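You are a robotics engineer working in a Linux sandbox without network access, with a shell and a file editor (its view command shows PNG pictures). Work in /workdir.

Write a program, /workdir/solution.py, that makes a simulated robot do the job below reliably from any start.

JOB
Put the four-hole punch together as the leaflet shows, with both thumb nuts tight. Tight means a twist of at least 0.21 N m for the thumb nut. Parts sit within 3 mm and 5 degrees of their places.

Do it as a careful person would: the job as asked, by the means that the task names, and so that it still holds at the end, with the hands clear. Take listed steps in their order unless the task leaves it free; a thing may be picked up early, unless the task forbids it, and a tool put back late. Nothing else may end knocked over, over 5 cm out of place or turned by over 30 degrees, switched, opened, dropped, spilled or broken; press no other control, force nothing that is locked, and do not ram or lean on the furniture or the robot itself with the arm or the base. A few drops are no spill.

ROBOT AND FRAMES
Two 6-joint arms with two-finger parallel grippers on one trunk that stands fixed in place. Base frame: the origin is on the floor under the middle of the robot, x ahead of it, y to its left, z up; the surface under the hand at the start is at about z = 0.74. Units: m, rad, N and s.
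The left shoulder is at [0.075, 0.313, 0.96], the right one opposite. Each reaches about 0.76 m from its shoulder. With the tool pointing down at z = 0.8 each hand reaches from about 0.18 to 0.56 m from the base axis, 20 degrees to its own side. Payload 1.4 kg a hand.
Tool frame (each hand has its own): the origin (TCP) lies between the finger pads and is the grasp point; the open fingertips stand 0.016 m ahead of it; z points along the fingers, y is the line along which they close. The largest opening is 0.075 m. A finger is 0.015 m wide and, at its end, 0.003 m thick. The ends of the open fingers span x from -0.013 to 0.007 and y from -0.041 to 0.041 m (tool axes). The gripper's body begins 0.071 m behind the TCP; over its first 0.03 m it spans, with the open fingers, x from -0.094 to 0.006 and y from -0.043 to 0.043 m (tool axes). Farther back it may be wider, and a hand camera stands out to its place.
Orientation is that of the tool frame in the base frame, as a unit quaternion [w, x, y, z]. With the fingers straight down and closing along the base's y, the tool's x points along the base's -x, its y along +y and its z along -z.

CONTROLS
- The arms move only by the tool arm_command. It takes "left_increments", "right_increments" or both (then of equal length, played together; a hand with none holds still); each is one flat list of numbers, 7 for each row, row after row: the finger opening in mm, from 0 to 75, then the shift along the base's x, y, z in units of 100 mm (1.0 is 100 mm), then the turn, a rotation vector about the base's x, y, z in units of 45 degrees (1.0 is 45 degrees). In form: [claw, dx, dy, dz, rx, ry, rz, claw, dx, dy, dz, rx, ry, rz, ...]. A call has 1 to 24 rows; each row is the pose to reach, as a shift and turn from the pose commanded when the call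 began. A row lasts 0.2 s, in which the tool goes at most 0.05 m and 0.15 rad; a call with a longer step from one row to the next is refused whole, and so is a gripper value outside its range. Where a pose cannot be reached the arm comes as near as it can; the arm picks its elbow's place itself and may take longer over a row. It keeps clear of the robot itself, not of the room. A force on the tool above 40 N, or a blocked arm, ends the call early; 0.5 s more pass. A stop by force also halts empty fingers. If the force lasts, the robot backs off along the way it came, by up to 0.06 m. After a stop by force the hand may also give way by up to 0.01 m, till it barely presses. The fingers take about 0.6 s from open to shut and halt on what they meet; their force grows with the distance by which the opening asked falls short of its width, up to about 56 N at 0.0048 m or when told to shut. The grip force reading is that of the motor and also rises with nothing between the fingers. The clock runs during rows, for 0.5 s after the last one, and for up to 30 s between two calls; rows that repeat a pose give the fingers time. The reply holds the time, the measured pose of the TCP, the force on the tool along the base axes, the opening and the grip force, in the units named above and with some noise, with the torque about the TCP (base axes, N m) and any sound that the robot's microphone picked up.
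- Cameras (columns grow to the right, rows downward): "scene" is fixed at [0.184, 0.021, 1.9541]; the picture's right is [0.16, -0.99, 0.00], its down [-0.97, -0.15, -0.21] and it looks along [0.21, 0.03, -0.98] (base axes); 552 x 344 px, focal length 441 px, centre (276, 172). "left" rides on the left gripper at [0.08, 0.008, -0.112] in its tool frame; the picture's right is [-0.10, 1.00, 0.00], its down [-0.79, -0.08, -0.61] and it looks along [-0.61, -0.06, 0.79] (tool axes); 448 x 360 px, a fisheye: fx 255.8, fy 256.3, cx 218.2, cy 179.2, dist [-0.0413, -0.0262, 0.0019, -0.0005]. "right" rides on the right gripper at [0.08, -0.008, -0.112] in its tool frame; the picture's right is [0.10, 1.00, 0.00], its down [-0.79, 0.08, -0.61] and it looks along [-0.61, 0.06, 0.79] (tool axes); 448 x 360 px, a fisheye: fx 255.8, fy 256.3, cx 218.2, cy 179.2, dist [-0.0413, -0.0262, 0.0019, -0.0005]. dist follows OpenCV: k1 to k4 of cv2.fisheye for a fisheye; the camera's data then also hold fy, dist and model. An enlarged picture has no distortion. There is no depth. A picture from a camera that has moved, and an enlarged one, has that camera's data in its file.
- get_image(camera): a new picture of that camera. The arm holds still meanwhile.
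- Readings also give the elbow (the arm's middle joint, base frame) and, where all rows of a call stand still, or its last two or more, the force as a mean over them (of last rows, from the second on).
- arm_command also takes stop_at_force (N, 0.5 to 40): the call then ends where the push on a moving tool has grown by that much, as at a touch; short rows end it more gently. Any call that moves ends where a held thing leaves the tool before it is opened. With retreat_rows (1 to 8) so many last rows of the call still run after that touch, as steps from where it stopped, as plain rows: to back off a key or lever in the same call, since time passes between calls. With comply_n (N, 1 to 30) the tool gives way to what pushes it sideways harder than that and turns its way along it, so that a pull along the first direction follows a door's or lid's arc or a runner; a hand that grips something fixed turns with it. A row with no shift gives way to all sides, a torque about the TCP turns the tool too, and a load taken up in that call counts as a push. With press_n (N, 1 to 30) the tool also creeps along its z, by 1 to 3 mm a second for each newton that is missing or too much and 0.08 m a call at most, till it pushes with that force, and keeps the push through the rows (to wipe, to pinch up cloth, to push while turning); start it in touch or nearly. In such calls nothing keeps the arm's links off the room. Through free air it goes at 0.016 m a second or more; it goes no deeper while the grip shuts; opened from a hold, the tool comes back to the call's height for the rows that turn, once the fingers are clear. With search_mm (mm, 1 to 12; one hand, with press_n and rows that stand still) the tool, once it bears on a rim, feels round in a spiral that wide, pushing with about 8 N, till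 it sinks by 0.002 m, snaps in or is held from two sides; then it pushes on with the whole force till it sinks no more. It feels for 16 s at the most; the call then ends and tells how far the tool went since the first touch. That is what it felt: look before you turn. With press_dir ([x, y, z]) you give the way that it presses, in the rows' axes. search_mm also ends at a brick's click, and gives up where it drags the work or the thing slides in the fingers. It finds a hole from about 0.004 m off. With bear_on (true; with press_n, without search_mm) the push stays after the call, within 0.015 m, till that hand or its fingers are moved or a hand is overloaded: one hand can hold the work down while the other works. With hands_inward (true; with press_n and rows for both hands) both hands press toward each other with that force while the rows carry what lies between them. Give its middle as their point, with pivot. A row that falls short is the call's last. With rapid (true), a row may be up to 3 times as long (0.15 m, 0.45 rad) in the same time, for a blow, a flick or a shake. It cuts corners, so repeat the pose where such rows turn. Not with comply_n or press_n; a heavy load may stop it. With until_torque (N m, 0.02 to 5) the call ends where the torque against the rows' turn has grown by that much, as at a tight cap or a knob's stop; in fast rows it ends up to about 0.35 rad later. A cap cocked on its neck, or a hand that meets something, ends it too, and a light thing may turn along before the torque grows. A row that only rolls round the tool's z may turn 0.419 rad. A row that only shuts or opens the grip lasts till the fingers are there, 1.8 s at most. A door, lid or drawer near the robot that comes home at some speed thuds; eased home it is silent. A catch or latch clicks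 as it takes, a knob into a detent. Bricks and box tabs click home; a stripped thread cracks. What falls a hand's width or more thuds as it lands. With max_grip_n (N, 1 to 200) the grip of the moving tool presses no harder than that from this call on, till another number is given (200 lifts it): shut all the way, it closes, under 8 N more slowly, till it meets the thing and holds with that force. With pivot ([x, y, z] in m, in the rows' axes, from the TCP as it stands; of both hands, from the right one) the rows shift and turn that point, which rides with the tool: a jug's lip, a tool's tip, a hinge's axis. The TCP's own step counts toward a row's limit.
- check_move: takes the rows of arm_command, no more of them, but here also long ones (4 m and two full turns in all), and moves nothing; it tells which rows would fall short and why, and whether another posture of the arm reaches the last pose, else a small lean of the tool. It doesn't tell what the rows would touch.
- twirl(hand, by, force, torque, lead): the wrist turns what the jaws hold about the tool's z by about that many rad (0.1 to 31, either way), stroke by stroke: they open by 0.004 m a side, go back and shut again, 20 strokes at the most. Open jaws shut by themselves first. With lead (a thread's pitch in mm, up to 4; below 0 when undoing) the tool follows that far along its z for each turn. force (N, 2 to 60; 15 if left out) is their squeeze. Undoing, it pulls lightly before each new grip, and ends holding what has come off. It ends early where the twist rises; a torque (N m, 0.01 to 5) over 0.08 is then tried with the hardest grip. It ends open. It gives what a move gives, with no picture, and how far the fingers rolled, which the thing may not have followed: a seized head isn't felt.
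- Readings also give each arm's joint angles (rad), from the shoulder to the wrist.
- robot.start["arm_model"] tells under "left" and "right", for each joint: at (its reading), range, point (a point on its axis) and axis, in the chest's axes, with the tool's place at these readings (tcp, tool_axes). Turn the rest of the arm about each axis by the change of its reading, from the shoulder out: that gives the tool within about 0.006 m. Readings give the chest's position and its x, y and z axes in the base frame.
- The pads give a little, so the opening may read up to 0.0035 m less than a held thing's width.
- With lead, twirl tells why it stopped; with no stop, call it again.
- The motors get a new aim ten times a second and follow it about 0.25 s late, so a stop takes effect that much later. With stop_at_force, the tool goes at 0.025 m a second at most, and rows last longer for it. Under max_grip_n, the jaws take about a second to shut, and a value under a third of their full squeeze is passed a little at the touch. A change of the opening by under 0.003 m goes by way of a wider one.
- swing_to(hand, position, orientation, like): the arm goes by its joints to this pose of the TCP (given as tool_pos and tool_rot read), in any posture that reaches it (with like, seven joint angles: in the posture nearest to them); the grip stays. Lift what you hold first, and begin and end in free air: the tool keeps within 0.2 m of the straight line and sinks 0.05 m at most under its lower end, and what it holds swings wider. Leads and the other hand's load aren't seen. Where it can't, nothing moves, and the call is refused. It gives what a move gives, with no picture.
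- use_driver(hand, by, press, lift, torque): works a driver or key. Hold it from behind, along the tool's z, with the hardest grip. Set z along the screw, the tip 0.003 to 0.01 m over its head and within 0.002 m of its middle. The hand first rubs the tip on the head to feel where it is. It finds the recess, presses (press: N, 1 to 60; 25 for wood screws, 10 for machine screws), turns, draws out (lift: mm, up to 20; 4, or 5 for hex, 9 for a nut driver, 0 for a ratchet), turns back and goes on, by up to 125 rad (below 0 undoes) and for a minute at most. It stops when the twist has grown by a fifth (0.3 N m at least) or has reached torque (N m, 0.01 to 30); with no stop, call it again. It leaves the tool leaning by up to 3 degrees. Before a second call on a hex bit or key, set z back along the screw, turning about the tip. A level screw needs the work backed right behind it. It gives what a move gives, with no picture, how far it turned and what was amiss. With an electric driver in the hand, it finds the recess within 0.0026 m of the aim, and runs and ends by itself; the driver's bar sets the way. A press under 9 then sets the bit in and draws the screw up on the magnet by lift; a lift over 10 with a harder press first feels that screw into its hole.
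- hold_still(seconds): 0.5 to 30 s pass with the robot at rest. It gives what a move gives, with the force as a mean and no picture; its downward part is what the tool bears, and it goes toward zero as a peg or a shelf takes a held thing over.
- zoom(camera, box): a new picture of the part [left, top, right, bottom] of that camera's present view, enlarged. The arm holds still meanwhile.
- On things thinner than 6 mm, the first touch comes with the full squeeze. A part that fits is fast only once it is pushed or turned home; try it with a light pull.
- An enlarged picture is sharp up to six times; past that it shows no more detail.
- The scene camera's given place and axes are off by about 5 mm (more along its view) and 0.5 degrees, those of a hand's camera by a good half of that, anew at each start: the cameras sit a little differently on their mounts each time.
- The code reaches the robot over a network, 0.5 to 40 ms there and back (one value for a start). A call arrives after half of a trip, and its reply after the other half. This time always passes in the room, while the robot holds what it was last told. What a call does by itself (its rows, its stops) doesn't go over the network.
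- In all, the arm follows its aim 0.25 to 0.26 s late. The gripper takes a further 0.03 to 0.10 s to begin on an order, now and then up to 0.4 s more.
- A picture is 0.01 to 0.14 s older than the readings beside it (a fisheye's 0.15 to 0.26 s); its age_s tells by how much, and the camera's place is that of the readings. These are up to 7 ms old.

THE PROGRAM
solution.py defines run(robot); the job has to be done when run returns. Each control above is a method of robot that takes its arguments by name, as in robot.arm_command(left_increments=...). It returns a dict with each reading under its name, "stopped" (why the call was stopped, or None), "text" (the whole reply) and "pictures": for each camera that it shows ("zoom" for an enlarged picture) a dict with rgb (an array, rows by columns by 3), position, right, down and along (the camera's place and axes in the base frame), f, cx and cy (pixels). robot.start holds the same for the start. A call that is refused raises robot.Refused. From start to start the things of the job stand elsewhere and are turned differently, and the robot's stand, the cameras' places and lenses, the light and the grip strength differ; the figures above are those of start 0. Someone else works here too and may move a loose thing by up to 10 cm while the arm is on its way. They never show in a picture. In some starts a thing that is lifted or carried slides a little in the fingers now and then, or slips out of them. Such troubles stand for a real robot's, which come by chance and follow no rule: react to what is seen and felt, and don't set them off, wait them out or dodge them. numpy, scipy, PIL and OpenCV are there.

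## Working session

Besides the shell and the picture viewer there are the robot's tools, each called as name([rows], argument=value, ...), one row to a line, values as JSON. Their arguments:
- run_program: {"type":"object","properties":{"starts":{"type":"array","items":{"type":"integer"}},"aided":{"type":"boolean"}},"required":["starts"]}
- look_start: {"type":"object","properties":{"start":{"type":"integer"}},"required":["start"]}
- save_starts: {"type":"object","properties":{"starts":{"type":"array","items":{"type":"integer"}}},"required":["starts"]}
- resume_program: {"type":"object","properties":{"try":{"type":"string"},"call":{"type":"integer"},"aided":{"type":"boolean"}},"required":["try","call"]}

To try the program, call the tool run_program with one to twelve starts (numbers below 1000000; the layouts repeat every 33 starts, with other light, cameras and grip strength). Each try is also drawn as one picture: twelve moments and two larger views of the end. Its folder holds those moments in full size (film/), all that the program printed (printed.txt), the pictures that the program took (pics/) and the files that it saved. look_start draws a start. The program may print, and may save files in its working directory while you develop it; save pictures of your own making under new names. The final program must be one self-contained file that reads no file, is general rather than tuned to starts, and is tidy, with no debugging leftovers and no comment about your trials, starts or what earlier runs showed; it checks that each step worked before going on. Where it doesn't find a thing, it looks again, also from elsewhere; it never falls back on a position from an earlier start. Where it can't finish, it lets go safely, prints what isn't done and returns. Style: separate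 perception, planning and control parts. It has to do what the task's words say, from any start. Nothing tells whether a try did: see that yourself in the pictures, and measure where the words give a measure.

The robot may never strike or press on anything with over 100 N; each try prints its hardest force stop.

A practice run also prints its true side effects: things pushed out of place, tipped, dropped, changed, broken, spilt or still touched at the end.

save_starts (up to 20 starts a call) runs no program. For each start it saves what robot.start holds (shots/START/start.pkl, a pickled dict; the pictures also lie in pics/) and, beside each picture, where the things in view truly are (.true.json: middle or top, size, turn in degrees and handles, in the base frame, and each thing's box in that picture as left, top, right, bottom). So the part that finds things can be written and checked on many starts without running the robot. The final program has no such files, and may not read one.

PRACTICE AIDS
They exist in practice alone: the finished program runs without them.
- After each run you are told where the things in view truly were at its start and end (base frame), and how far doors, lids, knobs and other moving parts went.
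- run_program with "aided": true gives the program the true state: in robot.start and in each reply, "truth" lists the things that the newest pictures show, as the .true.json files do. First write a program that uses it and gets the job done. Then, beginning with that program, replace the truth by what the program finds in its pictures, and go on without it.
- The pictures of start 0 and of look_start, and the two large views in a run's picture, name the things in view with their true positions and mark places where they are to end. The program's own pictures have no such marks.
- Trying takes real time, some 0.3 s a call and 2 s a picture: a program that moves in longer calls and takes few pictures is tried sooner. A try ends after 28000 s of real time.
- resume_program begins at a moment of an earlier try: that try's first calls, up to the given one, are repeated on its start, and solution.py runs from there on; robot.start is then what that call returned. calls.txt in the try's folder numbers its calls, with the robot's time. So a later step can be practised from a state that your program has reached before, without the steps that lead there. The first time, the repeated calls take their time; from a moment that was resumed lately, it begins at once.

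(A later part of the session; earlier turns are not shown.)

```bash
cd /workdir; cat src/i_handling.py
```

```text
from h_scene import *  #DBG


# =============================================================================
# The job: taking a part up and fitting it
# =============================================================================

@dataclass(frozen=True)
class Step:
    """A step of the leaflet: where along the base its parts go, and how high their lower faces then lie.

    A part first meets its seat at the depth above that.  If it doesn't go over the studs, its seat is
    shallow, and it first touches a face beside it: so far along and across the punch, and so high.
    """

    kind: Kind
    spots: tuple
    level: float
    depth: float
    beside: tuple = ()

    def seat(self, base, spot):
        """A seat's pose, given the pose of the base."""
        return base @ shift([spot * MM, 0, self.level])


STEPS = (Step(DIE, HOLES, 11 * MM, 7 * MM, (13, 0, 7)),
         Step(BED, (0,), 18 * MM, 48 * MM),
         Step(COLLAR, STUDS, 28 * MM, 38 * MM),
         Step(GUIDE, (0,), 40 * MM, 26 * MM),
         Step(NUT, STUDS, 56 * MM, 10 * MM),
         Step(SPRING, HOLES, 53 * MM, 3 * MM, (11, 0, 3)),
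         Step(PIN, HOLES, 42 * MM, 11 * MM, (21, 0, 14)),
         Step(HANDLE, (0,), 85 * MM, 6 * MM, (0, 7, 6)))


class Missing(Setback):
    """A part isn't where it was thought to be."""


class Misfit(Setback):
    """The punch isn't where it was thought to be, or doesn't take a part."""


class Handling:
    """One arm's dealings with one part, from taking it up to letting it go."""

    def __init__(self, scene, arm, thing):
        self.scene, self.arm, self.thing, self.kind = scene, arm, thing, thing.kind
        self.others = scene.besides(thing)
        self.relief = Relief(self.others)
        self.held = None

    @property
    def carried(self):
        """The held part where it now is."""
        return Thing(self.kind, self.arm.tool @ self.held.place)

    @property
    def holding(self):
        return self.arm.grip == 0 and -6 * MM < self.arm.opening - self.kind.width < 1.5 * MM

    def opening_at(self, tool):
        return opening_for(self.arm.model, self.relief, tool, self.kind)

    def approach(self, tool):
        """Look at the part on the way down to a tool pose, and return that pose for where the part truly is."""
        arm, thing = self.arm, self.thing
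        width = 75 * MM if self.kind.small else 0.4
        arm.travel(raised(tool, 0.1), Relief(self.scene.things), grip=OPEN)
        shots = [arm.look(thing.middle, width)]
        hover = next(height for height in np.arange(HOVER, 0.11, 0.01) if height > 0.09 or Relief(
            self.scene.things).room(arm.model, raised(tool, height)[None], OPEN)[0] > 2 * MM)
        arm.glide(raised(tool, hover), 0.12)
        shots.append(arm.look(thing.middle, width))
        keep('pre', shots, kind=self.kind.name, place=thing.place)  #DBG
        place = (small_part_closely if self.kind.small else bar_closely)(views_of(shots), thing, self.others)
        show('pre', views_of(shots), [Thing(self.kind, thing.place if place is None else place)])  #DBG
        if place is None:
            if not self.scene.doubts(thing):
                raise Missing(f"the {self.kind.name} has gone from its place", thing)
            return tool
        motion = place @ inverse(thing.place)
        log(' delta', twist_between(thing.place, place) * 1e3, truth_near(Thing(self.kind, place)))  #DBG
        thing.place = place
        if np.linalg.norm(turn_vector(motion)) > 0.2:
            raise Setback(f"the {self.kind.name} lies differently")
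        return motion @ tool

    def take(self, tool):
        """Grip the part and lift it."""
        arm = self.arm
        opening = self.opening_at(tool)
        tool = self.approach(tool)
        arm.glide(raised(tool, 25 * MM), settle=True, grip=opening)
        arm.land(tool, 0.05)
        arm.set_grip(0)
        log(' closed', arm.opening, arm.reading('gripper_force'), 'miss', twist_between(arm.tool, tool) * 1e3)  #DBG
        if not self.holding:
            raise Missing(f"the fingers missed the {self.kind.name}", self.thing)
        self.held = Thing(self.kind, inverse(arm.tool) @ self.thing.place)
        self.held.place[1, 3] -= self.held.bulk[1]
        arm.burden = self.kind.weight
        arm.rise(30 * MM)
        self.look_in_hand()

    def rake(self, stroke):
        """Draw the part along with the shut fingertips."""
        arm = self.arm
        tool = self.approach(stroke.tool)
        arm.set_grip(0)
        arm.glide(raised(tool, 20 * MM), settle=True)
        arm.land(tool)
        arm.land(shift(stroke.way) @ tool, 0.03)
        log(' raked', stroke.way * 1e3, twist_between(arm.goal, arm.tool) * 1e3, arm.reading('wrist_force'))  #DBG
        self.thing.place = shift(40 * MM * unit(stroke.way)) @ self.thing.place
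        arm.land(raised(shift(-6 * MM * unit(stroke.way)) @ arm.goal, 12 * MM))
        arm.rise(HOVER)

    def look_in_hand(self):
        """See how the part sits in the fingers."""
        if not self.holding:
            raise Setback(f"the {self.kind.name} has slipped from the fingers")
        width = 2.2 * max(self.kind.width, 0.6 * self.kind.shape.height) + 10 * MM if self.kind.small else 0.3
        shot = self.arm.look(self.carried.middle, width)
        keep('held', [shot], kind=self.kind.name, place=self.held.place)  #DBG
        fit = pose_in_hand(shot, self.held)
        log(' held', self.held.middle * 1e3, twist_between(self.held.place, fit.place) * 1e3, '%.2f' % fit.share, truth_near(Thing(self.kind, shot.tool @ fit.place)))  #DBG
        if fit.share > 0.4:
            self.held.place = fit.place

    def tool_for(self, station):
        cost, tool = setting_down(self.arm.model, self.relief, self.held, station)
        if np.isinf(cost):
            raise Setback(f"the {self.kind.name} can't be put down as it is held")
        return tool

    def bring(self, tool):
        """Carry the part to a tool pose."""
        self.arm.travel(tool, self.relief, self.held, settle=not self.kind.small)
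        if not self.kind.small:
            self.arm.balance()

    def let_go(self):
        self.thing.place, self.held = self.carried.place, None
        self.arm.release(self.opening_at(self.arm.goal))
        self.arm.rise(HOVER)

    def put_aside(self, station):
        """Set the part down on the table."""
        self.bring(raised(self.tool_for(station), 25 * MM))
        self.look_in_hand()
        tool = self.tool_for(station)
        self.arm.glide(raised(tool, 8 * MM), settle=self.kind is PIN)
        self.arm.land(raised(tool, -3 * MM), 0.025, 1.0)
        self.let_go()
        self.thing.place = min(station.place @ symmetries(self.kind),
                               key=lambda place: np.linalg.norm(twist_between(place, self.thing.place)))

    def give_up(self):
        """Put the part on the table if it is still held, and lift the empty hand."""
        arm = self.arm
        if self.held and self.holding:
            arm.rise(max(0, TABLE + 95 * MM - self.carried.corners[:, 2].min()), 0.04)
            self.look_in_hand()
            station = Planner([arm.model], self.thing, self.others, self.scene.bare).way_out(arm.model, self.held)
            if station is None:
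                raise Unfinished(f"there is no room to put the {self.kind.name} down")
            self.put_aside(station)
            return
        if self.held:
            log(' lost at', self.carried.middle * 1e3, 'from', self.thing.middle * 1e3, 'opening', arm.opening)  #DBG
            self.thing.place, self.held = resting(self.carried, self.others), None
        arm.release(min(OPEN, max(arm.grip, self.kind.width + 8 * MM)))
        arm.rise(max(0, TABLE + 0.13 - arm.goal[2, 3]))


class Checking:
    """One arm looks at the punch, and at a part that belongs on one of its seats."""

    def __init__(self, scene, arm, thing, step, spot):
        self.scene, self.arm, self.thing, self.step, self.spot = scene, arm, thing, step, spot
        self.kind = step.kind
        self.punch = as_one([part for part in scene.punch if part is not thing])

    @property
    def seat(self):
        return self.step.seat(self.punch.place, self.spot)

    def look_at_punch(self, point, width, reach, hiding=(), with_parts=()):
        """See where the punch lies from here; return the shot, or None if the punch isn't seen."""
        shot = self.arm.look(point, width)
        spread = [0.005, 0.005, 1.5 * reach, reach, reach, 0.003]
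        keep('ref', [shot], kind=self.kind.name, place=self.punch.place, hiding=[(t.kind.name, t.place) for t in hiding], punch=[(t.kind.name, t.place) for t in self.scene.punch if t is not self.thing])  #DBG
        fit = locate(shot.views(), as_one([self.punch, *with_parts]).shape, self.punch.place, spread, reach, hiding)
        show('ref', shot.views(), [Thing(self.punch.kind, fit.place)] + list(hiding), '%.2f' % fit.share)  #DBG
        log(' ref %.2f %.0f' % (fit.share, fit.length * 1e3), twist_between(self.seat, self.step.seat(fit.place, self.spot)) * 1e3, 'sd', np.sqrt(np.diag(np.linalg.inv(fit.information + np.diag(1 / np.square(spread))))) * 1e3)  #DBG
        if fit.share < 0.45:
            return None
        self.punch.place = fit.place
        return shot

    def view_from_here(self):
        """The views of the seat, with their cameras placed in the punch's frame.

        A close view may show little of the punch but its long edges, so a small part helps to place it.
        """
        part = Thing(self.kind, self.seat)
        if self.kind.small:
            shot = self.look_at_punch(part.middle, 0.14, 7 * MM, with_parts=[part])
        else:
            shot = self.look_at_punch(part.middle, 0.4, 7 * MM, hiding=[part])
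        return [view.moved(inverse(self.punch.place)) for view in shot.views()] if shot else []

    def next_lookout(self, views):
        eyes = [carry(self.punch.place, view.eye) for view in views]
        return lookout(self.arm.model, Relief(self.scene.things), self.arm.goal, Thing(self.kind, self.seat),
                       self.seat[:3, 1], eyes)

    def part_in(self, views):
        """The part as the views show it in the punch's frame, whether it sits, and how well it is seen."""
        seated = Thing(self.kind, self.step.seat(pose(), self.spot))
        heights = np.arange(-28 * MM if self.kind is PIN else 0, self.step.depth + 3 * MM, 2 * MM)
        fit = on_or_off_seat(views, seated, [Thing(self.punch.kind, pose())], heights)
        part = Thing(self.kind, fit.place)
        dump('done%04d' % (DBG['n'] + 1), dict(views=[(v.rgb, v.focal, v.centre, v.camera, v.masked) for v in views], kind=self.kind.name, spot=self.spot, punch=[(t.kind.name, inverse(self.scene.base.place) @ t.place) for t in self.scene.punch if t is not self.thing], truth=DBG['robot'].truth)); n = show('done', views, [part], '%.2f' % fit.share)  #DBG
        log(' done', self.kind.name, n, len(views), '%.2f' % fit.share, twist_between(seated.place, fit.place) * 1e3, sits_like(part, seated), truth_near(Thing(self.kind, self.punch.place @ fit.place)))  #DBG
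        return part, sits_like(part, seated), fit.share

    def check(self, views):
        """Make sure that the part lies on its seat, by views from two sides, and from a third if in doubt."""
        part, sits, share = None, False, 0.0
        for _ in range(3):
            cost, tool = self.next_lookout(views)
            if np.isfinite(cost):
                self.arm.travel(tool, Relief(self.scene.things), grip=OPEN)
                views = views + self.view_from_here()
            if len(views) > 1:
                part, sits, share = self.part_in(views)
                if len(views) > 2 or (sits and share > 0.57):
                    break
        if not views:
            raise Misfit("the punch isn't seen")
        if share < 0.4:
            raise Missing(f"the {self.kind.name} isn't seen on its seat", self.thing)
        if sits:
            return
        self.thing.place = self.punch.place @ part.place
        raise Setback(f"the {self.kind.name} doesn't sit right")


class Fitting(Checking):
    """Brings a held part onto its seat."""

    # For each try: by how much the aim lies farther from the camera, and the radius, push and drag of the rubbing.
    TRIES = ((0, 5 * MM, 3.0, 1.5), (2 * MM, 6 * MM, 3.5, 2.2), (-2 * MM, 4 * MM, 3.0, 0.8),
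             (-3 * MM, 8 * MM, 3.5, 2.0), (3 * MM, 7 * MM, 4.5, 3.5))
    PLAY = 1.5 * MM

    def __init__(self, handling, step, spot):
        super().__init__(handling.scene, handling.arm, handling.thing, step, spot)
        self.handling = handling
        self.on_studs = not step.beside

    @property
    def clear(self):
        """The height over the seat at which the part is clear of everything."""
        return 37 * MM if self.kind is PIN else self.step.depth

    @property
    def inside(self):
        """The height over the seat below which the part has surely found its way in."""
        return self.step.depth - 8 * MM if self.on_studs else 0.6 * self.step.depth

    @property
    def sight_line(self):
        return unit(self.seat[:3, 3] - (self.arm.goal @ self.arm.model.mount)[:3, 3])

    def find_punch(self, point, width):
        """Look for the punch with the part in hand, more widely if need be."""
        hiding = [self.handling.carried]
        if not any(self.look_at_punch(point, scale * width, scale * 7 * MM, hiding) for scale in (1, 2)):
            raise Misfit("the punch isn't seen")

    def seated_pose(self, now):
        """The part's pose on its seat that takes the least turn from a present one."""
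        if not self.kind.small:
            return min(self.seat @ symmetries(self.kind), key=lambda place: np.abs(twist_between(place, now)).sum())
        flipped = now[2, 2] < 0
        upright = rotation_onto(now[:3, 2], -UP if flipped else UP) @ now[:3, :3]
        return pose(upright, self.seat[:3, 3] + flipped * self.kind.shape.height * UP)

    def tool(self):
        """The tool pose that puts the part on its seat."""
        held = self.handling.held.place
        return self.seated_pose(self.arm.goal @ held) @ inverse(held)

    def heights(self, part):
        """How far the part's two ends are above its seat, in the order of the studs."""
        ends = part.shape.middle + np.outer(STUDS, [not self.kind.small, 0, 0]) * MM
        ends = carry(inverse(self.seat) @ part.place, ends)
        return ends[ends[:, 0].argsort(), 2] - part.shape.middle[2]

    def gaps(self):
        """How far the held part's ends still are above its seat; a bar may have swung in the fingers."""
        if not (self.kind.small and self.handling.holding):
            self.handling.look_in_hand()
        log('  gap', self.heights(self.handling.carried) * 1e3, rel(self.arm, self.tool(), self.handling.held), self.arm.reading('wrist_force'))  #DBG
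        return self.heights(self.handling.carried)

    def to_one_side(self, tool, along, across):
        """A tool pose shifted along and across the punch, to the side with more room; inward if both have it."""
        ways = np.outer([-1, 1] if self.spot > 0 else [1, -1], self.seat[:3, :2] @ [along, across])
        return roomiest(self.arm.model, self.handling.relief, shift(ways) @ tool, self.handling.held)

    def arrive(self):
        """Bring the part over its seat; a bar, which would hide it, stops beside it first."""
        handling, seat = self.handling, self.seat
        hover = raised(handling.tool_for(Station(seat)), self.clear + 20 * MM)
        if self.kind.small:
            handling.bring(hover)
            return
        aside = self.to_one_side(hover, 0, 0.1)
        handling.bring(aside)
        self.find_punch(seat[:3, 3] + 0.1 * (aside - hover)[:3, 3], 0.3)
        self.arm.glide(raised(self.tool(), self.clear + 15 * MM), 0.12)

    def line_up(self):
        self.handling.look_in_hand()
        point = self.seat[:3, 3] + self.step.depth * UP
        if self.kind.small:
            self.find_punch(point, 0.16)
        elif self.kind is not BED:
            self.look_at_punch(point, 0.3, 2 * MM, [self.handling.carried])

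    def sound(self):
        """Touch the face beside the seat with the part, and put the seat where that shows it to be.

        A single picture errs mostly along its line of sight, so the seat moves partly along that.
        """
        arm, (along, across, height) = self.arm, np.multiply(self.step.beside, MM)
        touch = self.to_one_side(raised(self.tool(), height), along, across)
        above = max(self.clear, height) - height + 9 * MM
        arm.follow(np.concatenate([line(arm.goal, raised(touch, above)),
                                   line(raised(touch, above), raised(touch, 8 * MM))]), 0.08)
        for beyond in (6 * MM, 11 * MM):
            arm.land(raised(touch, -beyond), 0.025)
            misses = self.gaps() - height
            if misses.mean() > 3.5 * MM - beyond:
                break
        else:
            raise Misfit(f"the {self.kind.name} finds nothing beside its seat")
        arm.glide(raised(touch, misses.mean() + above))
        ray = self.sight_line
        slide = (misses.mean() + self.PLAY) * ray[2] / (ray[2] ** 2 + 0.8) * ray[:2] * self.kind.small
        log('  sound', misses * 1e3, 'ray', ray * 100, 'slide', slide * 1e3)  #DBG
        lean = -np.diff(misses)[0] / np.ptp(STUDS) / MM * self.seat[:3, 1]
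        motion = twisted(self.seat, np.r_[lean, slide, misses.mean()]) @ inverse(self.seat)
        self.punch.place = motion @ self.punch.place

    def below(self, height):
        """The tool pose straight under or over the present one that has the part so high over its seat."""
        tool, held = self.tool(), self.handling.held
        drift = self.handling.carried.middle - carry(tool @ held.place, held.shape.middle)
        return shift(np.r_[0.8 * drift[:2], height]) @ tool

    def sink(self):
        """Follow the part down for as long as it goes, and return the height of its upper end.

        Where it catches on the way down its studs, it is wiggled ever more widely.
        """
        top, stalls, stuck = self.gaps().max(), 0, 0
        stride = 16 * MM if self.kind.small else 9 * MM
        lowest = -9 * MM if self.kind is PIN else -3 * MM
        while lowest + 5 * MM < top < self.step.depth - 3 * MM:
            goal = self.below(max(top - stride, lowest))
            if self.on_studs:
                self.arm.wiggle(goal, (2 + 0.8 * stuck) * MM, 0.5, 23 if stuck else 0)
            else:
                self.arm.land(goal, 0.03, 0.5)
            before, top = top, self.gaps().max()
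            stuck = stuck + 1 if before - top < 3 * MM else 0
            stalls += stuck > 0
            if stuck and not (self.on_studs and 5 * MM < top < self.inside and stalls < 7 and stuck < 5):
                break
        return top

    def find_way_in(self, farther, radius, press, drag):
        """Lower the part, and rub it about if it doesn't drop in at once; True once it is in its seat."""
        arm, depth = self.arm, self.step.depth
        home = shift(farther * unit(self.sight_line * [1, 1, 0])) @ self.tool()
        arm.glide(raised(home, self.clear + 6 * MM), settle=True)
        log('  settled', rel(arm, self.tool(), self.handling.held))  #DBG
        if self.kind is PIN:
            radius *= 0.6
            arm.land(raised(home, self.clear - 7 * MM), 0.02)
            if self.gaps().max() > self.clear - 3.5 * MM:
                return False
        arm.land(raised(home, depth - 7 * MM), 0.025, 0.5)
        top = self.sink()
        if top > self.inside:
            touch = raised(home, np.clip(top, depth - 6 * MM, depth + 6 * MM) if self.on_studs else depth)
            arm.feel(touch, self.handling.carried.middle, radius, press, drag, 0 if self.kind.small else 0.03)
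            arm.land(self.below(min(top, depth + 6 * MM) - 7 * MM), 0.02, 0.5)
            top = self.sink()
        if self.kind is PIN and top < -5.5 * MM:
            raise Misfit("the pin finds no spring to rest on")
        return top < (7 * MM if self.on_studs else self.inside)

    def fit(self):
        self.arrive()
        for way in self.TRIES:
            self.line_up()
            if not self.on_studs:
                self.sound()
            if self.find_way_in(*way):
                self.handling.let_go()
                return
            self.arm.glide(self.below(self.clear + 20 * MM))
        self.arm.model.failures.append(self.tool())
        raise Misfit(f"the {self.kind.name} doesn't go into its seat")
```

```bash
cd /workdir; cat src/f_plan.py
```

```text
from e_scene import *  #DBG


# =============================================================================
# Planning: room for the hand, grasps, moves and routes
# =============================================================================

OPEN = 75 * MM
HOVER = 45 * MM
HAND_OUTLINE = np.vstack([Gripper.finger_skin(OPEN)[::3], Gripper.BODY.skin[::5], Gripper.BODY.pieces[0]])


def trunk_gap(read):
    """How far the open hand stays in front of the trunk at each tool pose, as the robot reckons it."""
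    flat = read.reshape(-1, 4, 4)
    gaps = np.full(len(flat), 1.0)
    near = np.flatnonzero(flat[:, 0, 3] < 0.4)
    x, y, z = np.moveaxis(flat[near, :3, :3] @ HAND_OUTLINE.T + flat[near, :3, 3:], 1, 0)
    (_, front), (_, side), (bottom, top) = TRUNK.shape.boxes[0]
    level = (np.abs(y) < side + 12 * MM) & (z > TABLE + bottom - 12 * MM) & (z < TABLE + top + 12 * MM)
    gaps[near] = np.where(level, x - front, 1.0).min(1)
    return gaps.reshape(read.shape[:-2])


def strain(model, tools):
    """A cost for how near each tool pose takes the arm to its limits, and the hand to the trunk."""
    kinematics, posture = model.kinematics, model.posture(tools)
    spare = np.minimum(posture - kinematics.low, kinematics.high - posture) - 0.03
    spare[..., 2] = np.minimum(spare[..., 2], (posture[..., 2] - kinematics.LEAST_ELBOW + 0.04) / 3)
    costs = np.where((spare > 0).all(-1), (0.1 / np.maximum(spare, 0.004)).sum(-1) ** 1.5 / 3, np.inf)
    return costs + np.interp(trunk_gap(kinematics.forward(posture)) / MM, [4, 12, 22], [20, 4, 0], left=np.inf)


def ill_luck(model, tools):
    """A cost for tool poses that are like those at which this arm has failed."""
    costs = np.zeros(len(tools))
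    for failed in model.failures:
        twists = twist_between(failed, tools) / np.repeat([0.5, 30 * MM], 3)
        costs += 5 * np.exp(-np.square(twists).sum(1))
    return costs


def rate(model, relief, tools, kind):
    """The cost of gripping or letting go of a part at each tool pose; infinite where that can't be done."""
    flat = tools.reshape(-1, 4, 4)
    costs = np.full(len(flat), np.inf)
    some = np.flatnonzero(flat[:, 2, 2] < -0.15)
    if len(some):
        costs[some] = strain(model, flat[some]) + 0.3 * strain(model, raised(flat[some], HOVER))
    some = np.flatnonzero(np.isfinite(costs))
    for first in range(0, len(some), 300):
        batch = some[first:first + 300]
        room = relief.room(model, flat[batch], kind.width + 4 * MM)
        costs[batch] += np.interp(room / MM, [0, 2, 4, 6, 10], [12, 4, 1.5, 0.6, 0], left=np.inf)
        costs[batch] += 6 * relief.blocks_view(model, flat[batch], HOVER) + ill_luck(model, flat[batch])
    return costs.reshape(tools.shape[:-2])


def awkwardness(tools, ratings, kind):
    """A cost for fitting a part with a leaning hand, and for having little room to turn a nut."""
    lean = angle_between(tools[..., :3, 2], -UP)
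    if kind is not NUT:
        return (lean / 0.3) ** 2
    share = np.isfinite(ratings).mean(1, keepdims=True)
    return np.where(lean < 0.3, (lean / 0.1) ** 2 + 40 * (0.55 - share).clip(0), np.inf)


def opening_for(model, relief, tool, kind):
    """An opening that shares the room at a tool pose between the fingers' insides and outsides."""
    return min(OPEN, kind.width + 5 * MM + max(0, relief.room(model, tool[None], kind.width + 4 * MM)[0]))


@cache
def symmetries(kind):
    """The motions that leave a part looking the same."""
    middle = shift(kind.shape.middle)
    if not kind.small:
        return middle @ pose(about(2, np.pi * np.arange(1 + kind.reversible))) @ inverse(middle)
    spins = pose(about(2, np.radians(np.arange(0, 360, 12))))
    flip = middle @ pose(about(0, np.pi)) @ inverse(middle)
    return np.concatenate([spins, flip @ spins]) if kind.reversible else spins


SLANT_STEP = np.radians(7.5)


@cache
def grasps(kind):
    """Tool poses in a part's frame, in the order of their slant about the closing line, and a cost for each.

    A pin whose head hides its shank from the hand's camera doesn't show how it leans.
    """
    count = 7 if not kind.small else 12 if kind.reversible else 24
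    poses, costs = [], []
    offsets = [0] if kind.small else np.array([0, -15, 15, -30, 30]) * MM
    for yaw, offset in itertools.product([0] if kind.small else [0, np.pi], offsets):
        for slant in np.arange(-count, count + 1) * SLANT_STEP:
            rotation = tool_rotation(yaw, slant)
            sine, cosine = abs(np.sin(slant)), abs(np.cos(slant))
            pad = 16 * MM - (5.5 - 6.5 * cosine) / sine * MM if kind.small and sine > 0.75 else 9 * MM
            corners = (np.array([(-7 * MM, 0, 16 * MM - pad), (6 * MM, 0, 16 * MM - pad)]) @ rotation.T)[:, 2]
            upright = abs(slant) < np.pi / 2 + 0.01
            height = kind.grip - corners.min() if upright else kind.shape.height - 2.5 * MM - corners.max()
            poses.append(pose(rotation, [offset, kind.shape.middle[1], height]) @ shift([0, 0, -pad]))
            end_on = kind is PIN and angle_between(carry(poses[-1], Gripper.EYE) - kind.grip * UP, UP) < 0.27
            costs.append(min(slant ** 2, 1.5) + (offset / (12 * MM)) ** 2 + 25 * end_on)
    return np.array(poses), np.array(costs)


@dataclass
class Station:
    """A pose at which a part is taken up or put down, and by how much it may lean when let go."""

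    place: np.ndarray
    slack: float = 0.0
    final: bool = False


@dataclass
class Move:
    """One arm takes a part up at a tool pose and brings it to a station."""

    model: ArmModel
    tool: np.ndarray
    station: Station
    cost: float


@dataclass
class Stroke:
    """One arm draws a part along with its fingertips, from a tool pose and by a way."""

    model: ArmModel
    tool: np.ndarray
    way: np.ndarray
    cost: float


class Planner:
    """Finds the cheapest way to bring a part to one of its places, by way of the table if need be."""

    RELAY_COST = 5.0

    def __init__(self, models, thing, others, bare):
        self.models, self.thing, self.kind = models, thing, thing.kind
        self.relief = Relief(others)
        self.bare = bare
        self.grasps, self.grasp_costs = grasps(self.kind)
        self._ratings = {}
        # A lying part may be seen a little too low, which would leave the fingertips no room under it.
        sunk = self.relief.depths(thing.place[None], thing.shape.skin)[0, 0]
        lying = self.kind.small and abs(thing.place[2, 2]) < 0.5
        self.start = Station(raised(thing.place, sunk if lying and 0 < sunk < 5 * MM else 0.0))

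    def tools(self, station):
        return station.place @ symmetries(self.kind)[:, None] @ self.grasps

    def ratings(self, station):
        """The cost for each arm, symmetry and grasp at a station."""
        key = station.place.tobytes()
        if key not in self._ratings:
            tools = self.tools(station)
            self._ratings[key] = np.array([rate(model, self.relief, tools, self.kind) for model in self.models])
            if station.final:
                self._ratings[key] = 2 * self._ratings[key] + awkwardness(tools, self._ratings[key], self.kind)
        return self._ratings[key]

    def taking(self, station):
        return self.ratings(station).min(1) + self.grasp_costs

    def leaving(self, station):
        costs = self.ratings(station).min(1)
        steps = np.arange(-int(station.slack / SLANT_STEP), int(station.slack / SLANT_STEP) + 1)
        return ndimage.grey_erosion(costs, structure=-2.0 * steps[None] ** 2, mode="nearest")

    def free_spots(self, radius, most):
        """Well spread points on the bare table, around the middle, with that much free room."""
        chart = self.relief.chart
        taken = (self.relief.layers[0].reshape(chart.shape) > TABLE + MM) | ~self.bare
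        room = cv2.distanceTransform(np.uint8(~taken), cv2.DIST_L2, 3).ravel() * chart.cell
        cells = np.flatnonzero(room > radius)
        points = chart.point(cells)
        merit = np.minimum(room[cells], radius + 30 * MM) - 0.12 * np.linalg.norm(points - [0.35, 0], axis=1)
        spots = []
        while len(spots) < most and np.isfinite(merit).any():
            spots.append(points[merit.argmax()])
            merit[np.linalg.norm(points - spots[-1], axis=1) < 70 * MM] = -np.inf
        return spots

    def standing_relays(self):
        slack = {PIN: 0, SPRING: SLANT_STEP}.get(self.kind, 2 * SLANT_STEP)
        return [Station(on_table(*spot, 0), slack + 1e-6) for spot in self.free_spots(35 * MM, 24)]

    def lying_relays(self):
        lean = pose(about(1, np.radians(82 if self.kind is PIN else 90))) @ shift(-self.kind.shape.middle)
        lean = raised(lean, -carry(lean, self.kind.shape.corners)[:, 2].min())
        return [Station(on_table(*spot, yaw) @ lean, 3 * SLANT_STEP + 1e-6)
                for spot in self.free_spots(55 * MM, 6) for yaw in np.arange(6) * np.pi / 3]

    def bar_relays(self):
        places = on_table(*grid(np.arange(0.24, 0.6, 0.015), np.arange(-0.3, 0.31, 0.03),
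                                np.radians(np.arange(0, 180 if self.kind.reversible else 360, 15))).T)
        skin = self.kind.shape.skin[self.kind.shape.skin[:, 2] == 0]
        places = places[self.relief.depths(places, skin)[4] < MM]
        ends = self.relief.chart.pixels(rotate(places[:, None], self.kind.shape.bounds) + places[:, None, :3, 3])
        ends = np.clip(ends.round().astype(int), 0, np.array(self.bare.shape[::-1]) - 1)
        places = places[self.bare[ends[..., 1], ends[..., 0]].all(1)]
        return [Station(place) for place in places[::1 + len(places) // 120]]

    def cheapest(self, goals, relays):
        start, stations = self.start, relays + goals
        taking = np.array([self.taking(station) for station in [start] + relays])
        leaving = np.array([self.leaving(station) for station in stations])
        moves = (taking[:, None] + leaving[None]).min((2, 3))
        to_go = np.r_[np.full(len(relays), np.inf), np.zeros(len(goals))]
        for _ in range(3):
            to_go[:len(relays)] = (moves[1:] + to_go).min(1) + self.RELAY_COST * (3 if self.kind is PIN else 1)
        best = (moves[0] + to_go).argmin()
        arm, grasp = np.unravel_index((taking[0] + leaving[best]).argmin(), leaving[best].shape)
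        tool = self.tools(start)[self.ratings(start)[arm, :, grasp].argmin(), grasp]
        return Move(self.models[arm], tool, stations[best], moves[0, best] + to_go[best])

    def first_move(self, goals):
        """The first move on the cheapest way to a goal; None if there is no way."""
        relays = []
        move = self.cheapest(goals, relays)
        for more, tolerable in self.relay_choices():
            if move.cost > tolerable and np.isfinite(self.taking(self.start)).any():
                relays += more()
                move = self.cheapest(goals, relays)
        return move if np.isfinite(move.cost) else None

    def relay_choices(self):
        """Ways to put the part down in between, each with the cost from which it is worth a thought."""
        return ((self.standing_relays, 12), (self.lying_relays, 40)) if self.kind.small else ((self.bar_relays, 14),)

    def way_out(self, model, held):
        """The handiest station on the table for a part that is held at a pose in the tool frame."""
        for more, _ in self.relay_choices():
            stations = more()
            costs = [setting_down(model, self.relief, held, station)[0] + 0.1 * rank * self.kind.small
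                     for rank, station in enumerate(stations)]
            if np.isfinite(costs).any():
                return stations[np.argmin(costs)]
        return None

    def rakes(self, yaw):
        """Tool poses from which the shut fingertips draw the part away from a yaw, and a cost for each.

        The tips either reach behind the part, or dip into its top.
        """
        middle, corners, ahead = self.thing.middle, self.thing.corners, about(2, yaw)[:, 0]
        pitches, rolls = np.radians(grid(np.arange(0, 61, 5), [-90, -70, -45, 0, 45, 70, 90])).T
        rotations = tool_rotation(yaw, pitches) @ about(2, rolls)
        fingers = rotate(rotations[:, None], Gripper.finger_skin(0))
        tips = fingers[np.arange(len(fingers)), fingers[..., 2].argmin(1)]
        top = np.r_[middle[:2], corners[:, 2].max()]
        sunk = min(9 * MM, np.ptp(corners[:, 2]) - 3.5 * MM)
        beyond = ((corners - middle) @ ahead).max() + 5 * MM + sunk * np.tan(pitches)
        points = np.vstack([top - sunk * UP + np.outer(beyond, ahead) - tips, top - 3 * MM * UP + 2 * MM * ahead - tips])
        return pose(np.concatenate([rotations] * 2), points), np.r_[pitches, pitches + 8]

    def raking(self):
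        """A stroke that draws a part which no grasp reaches to a better place."""
        strokes = []
        for yaw, model in itertools.product(np.radians(np.arange(0, 360, 10)), self.models):
            way = -45 * MM * about(2, yaw)[:, 0]
            after = Station(shift(way) @ self.start.place)
            tools, costs = self.rakes(yaw)
            costs = costs + strain(model, tools) + strain(model, shift(way) @ tools) + ill_luck(model, tools)
            if np.isinf(costs.min()) or self.relief.depths(after.place[None], self.kind.shape.skin)[0, 0] > 3 * MM:
                continue
            for part in (0, 0.5, 1):
                costs[self.relief.room(model, shift(part * way) @ tools, 0) < 2 * MM] = np.inf
            if np.isfinite(costs.min()):
                strokes.append(Stroke(model, tools[costs.argmin()], way, costs.min() + min(self.taking(after).min(), 60)))
        return min(strokes, key=lambda stroke: stroke.cost, default=None)


def setting_down(model, relief, held, station):
    """The cost and the best tool pose for putting a part, held at a pose in the tool frame, down at a station."""
    steps = np.arange(-int(station.slack / 0.04), int(station.slack / 0.04) + 1) * 0.04
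    hinge = unit(held.place[1, :3])
    leans = pose(turn(np.outer(steps, hinge)))
    places = station.place @ symmetries(held.kind)[:, None] @ leans
    lowest = (places[..., 2, :3] @ held.shape.corners.T).min(-1) + places[..., 2, 3]
    places = raised(places, carry(station.place, held.shape.corners)[:, 2].min() - lowest)
    tools = places @ inverse(held.place)
    costs = rate(model, relief, raised(tools, 5 * MM), held.kind) + 2 * (steps / SLANT_STEP) ** 2
    return costs.min(), tools.reshape(-1, 4, 4)[costs.argmin()]


def roomiest(model, relief, tools, load):
    """Of some tool poses, the first that has the most room for the arm, the hand and its load."""
    hand = relief.room(model, tools, load.kind.width)
    touching = relief.depths(raised(tools @ load.place, 8 * MM), load.shape.skin)[2] > 0
    costs = np.minimum(strain(model, tools), 50) + 100 * touching + 100 * (hand < 0) + 300 * (6 * MM - hand).clip(0)
    return tools[(costs + 0.5 * np.arange(len(tools))).argmin()]


def spun(tool, point, angles):
    """A pose turned about the upright through a point."""
    return shift(point) @ pose(about(2, angles)) @ shift(-point) @ tool


def widest_stroke(model, relief, tool, point, opening):
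    """The first and last angle of the longest clockwise turn that the hand can make about a point."""
    angles = np.radians(np.arange(360, -360, -5))
    tools = spun(tool, point, angles)
    runs, count = ndimage.label((strain(model, tools) < 4) & (relief.room(model, tools, opening) >= 0))
    if not count:
        return 0.0, 0.0
    return angles[runs == 1 + np.bincount(runs)[1:].argmax()][[0, -1]]


def lookout(model, relief, now, part, across, seen_from):
    """The cost and the best tool pose for a look at a part: from a new side, and if it can be, across the punch."""
    standoff = 55 * MM + part.shape.height / 2 if part.kind.small else 0.13
    rotations = tool_rotation(*grid(np.radians(np.arange(0, 360, 10)), np.radians([-10, 0, 10, 20, 30, 40])).T)
    tools = pose(rotations, part.middle) @ shift([0, 0, -standoff])
    rays = unit(part.middle - (tools @ model.mount)[:, :3, 3])
    costs = strain(model, tools) + 0.7 * np.abs(model.posture(tools) - model.posture(now)).max(1)
    costs += (3 if part.kind.small else 6) * (0.8 - np.abs(rays @ across)).clip(0)
    for eye in seen_from:
        costs += 100 * (0.5 - angle_between(rays, part.middle - eye)).clip(0)
    costs[relief.room(model, tools, OPEN) < 10 * MM] = np.inf
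    return costs.min(), tools[costs.argmin()]


def route(model, relief, start, end, points):
    """A dense path that takes the points, given in the tool frame, up over everything and down again."""
    first, last = model.kinematics.allowed(model.posture(np.array([start, end])))
    parts = np.linspace(0, 1, 50)[:, None]
    middle = (first + last) / 2
    tucked = np.r_[middle[0], 0.55, 1.25, 0.9, 0, middle[5]]
    options = []
    for pull in (0, 0.5, 1):
        path = model.from_posture(first + parts * (last - first) + pull * np.sin(np.pi * parts) * (tucked - middle))
        lowest = (path[:, 2, :3] @ points.T).min(1) + path[:, 2, 3]
        need = np.maximum(relief.depths(path, points)[-1] + 22 * MM, TABLE + 70 * MM - lowest).clip(0)
        lift = ndimage.uniform_filter1d(ndimage.maximum_filter1d(need, 15), 9)
        path = raised(path, lift)
        options.append((lift.max() + 0.04 * pull + 0.02 * np.isinf(strain(model, path)).sum(), len(options), path))
    path = min(options)[2]
    return np.concatenate([line(start, path[0]), path, line(path[-1], end)])


def line(start, end):
    return twisted(start, np.linspace(0, 1, 11)[1:, None] * twist_between(start, end))
```

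```bash
cd /workdir; cat src/j_nuts.py src/y_job.py src/z_run.py
```

```text
from i_handling import *  #DBG


class Screwing(Fitting):
    """Starts a thumb nut on its stud, runs it down stroke by stroke, and tightens it."""

    LEAD = 1.25 * MM
    LEAST_TURNS, MOST_TURNS = 4.0, 11.0
    WIDE = NUT.width + 16 * MM
    LIGHT_GRIP = 15
    # The joints' friction adds up to 0.1 N m to the twist that is read.
    AIMED_TWIST, LEAST_TWIST = 0.42, 0.34

    def __init__(self, handling, step, spot):
        super().__init__(handling, step, spot)
        self.tools, self.axis, self.turns = None, None, 0.0

    def stroke(self, tool):
        """The poses that a tool pose takes on the widest stroke about the stud, a quarter radian apart."""
        point = self.seat[:3, 3]
        first, last = widest_stroke(self.arm.model, self.handling.relief, tool, point, self.WIDE)
        if first - last < 1.2 or angle_between(tool[:3, 2], -UP) > 0.38:
            raise Setback("the thumb nut can't be turned as it is held")
        angles = np.linspace(first, last, 2 + int((first - last) / 0.25))
        return raised(spun(tool, point, angles), (angles - first) / (2 * np.pi) * self.LEAD)

    def arrive(self):
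        tool = self.stroke(self.handling.tool_for(Station(self.seat)))[0]
        self.handling.bring(raised(tool, self.clear + 20 * MM))

    def note(self, text):  #DBG
        a = self.arm; log('  nut', text, 'open %.1f' % (a.opening * 1e3), 'grip', a.reading('gripper_force'), 'moment', a.reading('moment'), 'tcp', (a.tool[:3, 3] - self.seat[:3, 3]) * 1e3, 'yaw %.1f' % np.degrees(yaw_of(a.tool)))  #DBG

    def start_thread(self):
        """Set the nut on the stud and turn it until a light pull no longer lifts it.

        Returns the stroke at a height at which the fingers hold the nut all the way down and clear the guide bar.
        """
        arm, depth = self.arm, self.step.depth
        for attempt, (farther, radius, press, drag) in enumerate(self.TRIES[:4]):
            self.line_up()
            stroke = self.stroke(self.tool())
            tools = shift(farther * unit(self.sight_line * [1, 1, 0]) + (depth - 3 * MM) * UP) @ stroke
            arm.follow(raised(tools[:1], 9 * MM), settle=True)
            arm.land(tools[0], 0.02, 1.5)
            self.note('landed')  #DBG
            if attempt:
                arm.feel(raised(tools[0], 3 * MM), self.seat[:3, 3], 0.7 * radius, press, drag, rows=23)
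                self.note('felt')  #DBG
            arm.trace(np.concatenate([line(a, b)[[4, 9]] for a, b in zip(tools, tools[1:])]), -2.0 * UP)
            self.note('turned %d' % len(tools))  #DBG
            before = arm.tool
            arm.land(raised(before, 9 * MM), 0.02)
            self.note('pulled')  #DBG
            if arm.tool[2, 3] - before[2, 3] < 3.5 * MM:
                arm.land(before)
                face = (before @ self.handling.held.place)[2, 3]
                tips = carry(before, Gripper.finger_skin(NUT.width))[:, 2].min() - face
                log('  nut h %.1f' % (tips * 1e3))  #DBG
                return raised(stroke, before[2, 3] - stroke[-1, 2, 3] + 3.2 * MM - tips)
            arm.rise(17 * MM)
            arm.follow(raised(tools[::-1], 23 * MM))
        raise Misfit("the thumb nut doesn't take on its thread")

    def turn_back(self, force):
        """Let the nut go, and grip it again at the start of a stroke."""
        arm, tools = self.arm, self.tools
        arm.release(self.WIDE)
        now = np.linalg.norm(twist_between(arm.goal, tools), axis=1).argmin()
        arm.play(arm.aims(np.concatenate([tools[now::-1], tools[:1]])), tools[0], rapid=True)
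        arm.set_grip(0, max_grip_n=force)
        if not self.handling.holding:
            self.note('missed')  #DBG
            self.tools = raised(tools, 2 * MM if arm.opening > NUT.width else -2 * MM)
            raise Setback("the fingers missed the thumb nut on its stud")

    def run_down(self):
        """Turn the nut through a stroke with a light grip; False if the twist rose on the way."""
        self.turn_back(self.LIGHT_GRIP)
        try:
            self.arm.play(self.arm.aims(self.tools[1:]), self.tools[-1], rapid=True, until_torque=0.2)
        except Stopped:
            self.note('stopped')  #DBG
            return False
        self.note('stroke')  #DBG
        self.turns += np.linalg.norm(twist_between(self.tools[:-1], self.tools[1:])[:, :3], axis=1).sum() / (2 * np.pi)
        return True

    def tighten(self):
        """Turn the nut in small steps with the hardest grip; True once the twist shows that it is tight."""
        arm, twists = self.arm, []
        self.turn_back(arm.FULL_GRIP)
        for tool in spun(self.tools[0], self.axis, -0.04 * np.arange(1, 26)):
            arm.play([arm.aims(tool)] * 2, tool)
            twists.append(arm.reading("moment")[2])
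            if twists[-1] > self.AIMED_TWIST:
                break
        log('  twists', twists); self.note('tight')  #DBG
        return twists[-1] > self.AIMED_TWIST or np.mean(twists[-3:]) > self.LEAST_TWIST

    def screw_down(self):
        """Turn the nut stroke by stroke until it is tight, and lift the hand off it.

        If it comes tight far too soon, the fingers may have caught the guide bar, so they go on a little higher.
        """
        tight, setbacks, lifts = False, 0, 0
        while not tight and setbacks < 8:
            try:
                if self.turns > self.MOST_TURNS or not self.run_down():
                    tight = self.tighten()
                    setbacks += not tight
            except Setback as setback:  #DBG
                log('  nut setback', setback.args[0]); setbacks += 1  #DBG
            except Setback:
                setbacks += 1
            if tight and self.turns < self.LEAST_TURNS and lifts < 2:
                self.tools, tight, lifts = raised(self.tools, 2 * MM), False, lifts + 1
        log('  nut turns %.1f' % self.turns)  #DBG
        self.arm.release(self.WIDE)
        self.arm.rise(HOVER)
        if not tight:
            raise Unfinished("a thumb nut doesn't come tight")

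    def fit(self):
        self.arrive()
        self.tools = self.start_thread()
        self.axis = self.seat[:3, 3]
        self.thing.place, self.handling.held = self.seat, None
        self.screw_down()

    def check(self, views):
        """A nut that is seen to stand high is turned on; if it still isn't seen to be down, that is reported."""
        for last in (False, False, True):
            try:
                return super().check(views)
            except Setback as doubt:
                log('DOUBT', doubt.args[0])  #DBG
                if last:
                    return self.scene.remarks.append(doubt.args[0])
            self.tools, self.turns = raised(self.tools, 1.5 * MM), self.LEAST_TURNS
            self.arm.travel(raised(self.tools[0], HOVER), Relief(self.scene.things), grip=OPEN)
            self.arm.glide(self.tools[0], grip=self.WIDE)
            self.screw_down()
            views = self.view_from_here()
from j_nuts import *  #DBG


# =============================================================================
# The job: the leaflet's steps
# =============================================================================

class Job:
    """Works through the steps, and tries again after a setback."""

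    MOST_MOVES = 14
    # Where a part of one kind doesn't fit, those of another kind are looked at again.
    RESTS_ON = {BED: DIE, GUIDE: COLLAR, PIN: SPRING, HANDLE: PIN}

    def __init__(self, scene):
        self.scene = scene
        self.handling = None
        self.tried = set()

    def part_on(self, step, spot):
        seat = step.seat(self.scene.base.place, spot)
        return next((thing for thing in self.scene.punch[1:] if np.allclose(thing.place, seat, atol=MM)), None)

    def seats(self, step):
        """The free seats of a step, by their spots."""
        return {spot: step.seat(self.scene.base.place, spot) for spot in step.spots if not self.part_on(step, spot)}

    def open_steps(self):
        return [step for step in STEPS if self.seats(step)]

    def choose(self, step, goals):
        """The loose part that is the easiest to bring to a goal, and its first move or stroke.

        A part that lies loose on the punch comes first, as it may be in the way of the others.
        """
        scene = self.scene
        planners = [Planner([arm.model for arm in scene.arms], thing, scene.besides(thing), scene.bare)
                    for thing in scene.all(step.kind) if not thing.seated]
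        choices = [(planner.first_move(goals), planner.thing) for planner in planners]
        if step.kind.small and not any(move for move, _ in choices):
            choices = [(planner.raking(), planner.thing) for planner in planners]
        if not any(move for move, _ in choices):
            raise Missing(f"no {step.kind.name} is within reach", *[planner.thing for planner in planners])
        return min((choice for choice in choices if choice[0]),
                   key=lambda choice: (not scene.base.floors_under(choice[1].middle, 0), choice[0].cost))

    def fit(self, step, spot):
        """Fit the held part and look at it; should it slip, it may still have dropped into its seat."""
        handling = self.handling
        fitting = (Screwing if step.kind is NUT else Fitting)(handling, step, spot)
        self.tried.add((step, spot))
        try:
            fitting.fit()
        except Setback:
            if handling.holding or handling.held is None or step.kind is NUT:
                raise
            if np.linalg.norm((handling.carried.middle - fitting.seat[:3, 3])[:2]) > 15 * MM:
                raise
            handling.give_up()
        self.handling = None
        self.confirm(fitting, fitting.view_from_here())

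    def confirm(self, checking, views):
        """Count a part as seated if pictures show it so, and follow the punch if they show that it has shifted."""
        scene, thing = self.scene, checking.thing
        thing.seated = False
        checking.check(views)
        if np.linalg.norm((checking.punch.bounds - as_one(scene.punch).bounds)[:, :2], axis=1).max() > 12 * MM:
            log('PUNCH MOVED', twist_between(scene.base.place, checking.punch.place) * 1e3)  #DBG
            scene.move_punch(checking.punch.place)
        thing.place, thing.seated = checking.step.seat(scene.base.place, checking.spot), True

    def inspect(self, thing, step, spot):
        """Look at a seat and its part with the arm that gets there best."""
        checking = min((Checking(self.scene, arm, thing, step, spot) for arm in self.scene.arms),
                       key=lambda checking: checking.next_lookout([])[0])
        self.scene.clear_for(checking.arm.model)
        self.confirm(checking, [])

    def review(self, step):
        """Look again at the parts that those of a step are to rest on."""
        for earlier in STEPS:
            for spot in earlier.spots if earlier.kind is self.RESTS_ON.get(step.kind) else ():
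                thing = self.part_on(earlier, spot)
                if thing and not (spot in step.spots and self.part_on(step, spot)):
                    self.inspect(thing, earlier, spot)

    def search_seats(self, step):
        """Parts that aren't found anywhere else may have got onto their seats unseen."""
        for spot, seat in self.seats(step).items():
            if step.kind in self.scene.missing() and (step, spot) in self.tried:
                thing = Thing(step.kind, seat)
                self.scene.things.append(thing)
                try:
                    self.inspect(thing, step, spot)
                except Missing:
                    self.scene.things.remove(thing)

    def move_one(self, step):
        """Bring one part nearer to a free seat; True if it now sits there."""
        goals = {spot: Station(seat, final=True) for spot, seat in self.seats(step).items()}
        move, thing = self.choose(step, list(goals.values()))
        arm = self.scene.clear_for(move.model)
        log('PICK', step.kind.name, arm.side, thing.middle * 1e3, 'tilt %.0f' % np.degrees(thing.tilt), 'cost %.1f' % move.cost, 'pitch %.0f' % np.degrees(angle_between(move.tool[:3, 2], -UP)), 'elbow %.2f' % arm.model.posture(move.tool)[2], 'rake' if isinstance(move, Stroke) else 'final' if move.station.final else 'relay')  #DBG
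        self.handling = Handling(self.scene, arm, thing)
        arm.model.failures.append(move.tool)
        if isinstance(move, Stroke):
            self.handling.rake(move)
            arm.model.failures.pop()
        else:
            self.handling.take(move.tool)
            arm.model.failures.pop()
            if move.station.final:
                self.fit(step, next(spot for spot, goal in goals.items() if goal is move.station))
                log('SEATED', step.kind.name)  #DBG
            else:
                self.handling.put_aside(move.station)
        self.handling = None
        return thing.seated

    def empty_hand(self):
        if self.handling:
            self.handling.give_up()
            self.handling = None

    def recover(self, setback):
        """Empty the hand after a setback, and look for what has gone."""
        self.empty_hand()
        if isinstance(setback, Misfit):
            self.scene.find_punch()
            self.review(self.open_steps()[0])
        if isinstance(setback, Missing):
            self.scene.search(self.open_steps()[0].kind, setback.args[1:])
            self.search_seats(self.open_steps()[0])

    def assemble(self):
        setback, moves = None, 0
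        while self.open_steps():
            try:
                if setback:
                    self.recover(setback)
                setback = None
                moves = 0 if not self.open_steps() or self.move_one(self.open_steps()[0]) else moves + 1
            except Setback as trouble:
                log('SETBACK', trouble.args[0])  #DBG
                setback, moves = trouble, moves + 1
            if moves > self.MOST_MOVES:
                raise Unfinished(setback.args[0] if setback else "a part can't be brought to its seat")

    def stand_clear(self):
        """Put down whatever is held, and take both hands away from the punch."""
        for action in [self.empty_hand] * 2 + [lambda arm=arm: arm.park(Relief(self.scene.things))
                                               for arm in self.scene.arms]:
            try:
                action()
            except (Setback, Unfinished) as trouble:
                print(f"While standing clear: {trouble.args[0]}.")
def run(robot):
    scene = Scene([Arm(robot, side) for side in ("left", "right")])
    robot, scene = begin(robot); log('start', which_start(robot) if robot.truth else '?')  #DBG
    job = Job(scene)
    try:
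        scene.survey()
        checkpoint('survey', scene)  #DBG
        job.assemble()
    except (Setback, Unfinished) as trouble:
        log('FAILED', trouble.args[0])  #DBG
        left = ", ".join(step.kind.name for step in (job.open_steps() if scene.all(BASE) else STEPS))
        print(f"Not finished: {trouble.args[0]}. Still to be fitted: {left}.")
    else:
        print("The punch is put together, and both thumb nuts are tight.")
    for remark in scene.remarks:
        print(f"In doubt: {remark}.")
    job.stand_clear()
    log('END', 'peak', peak()); checkpoint('end', scene)  #DBG
```

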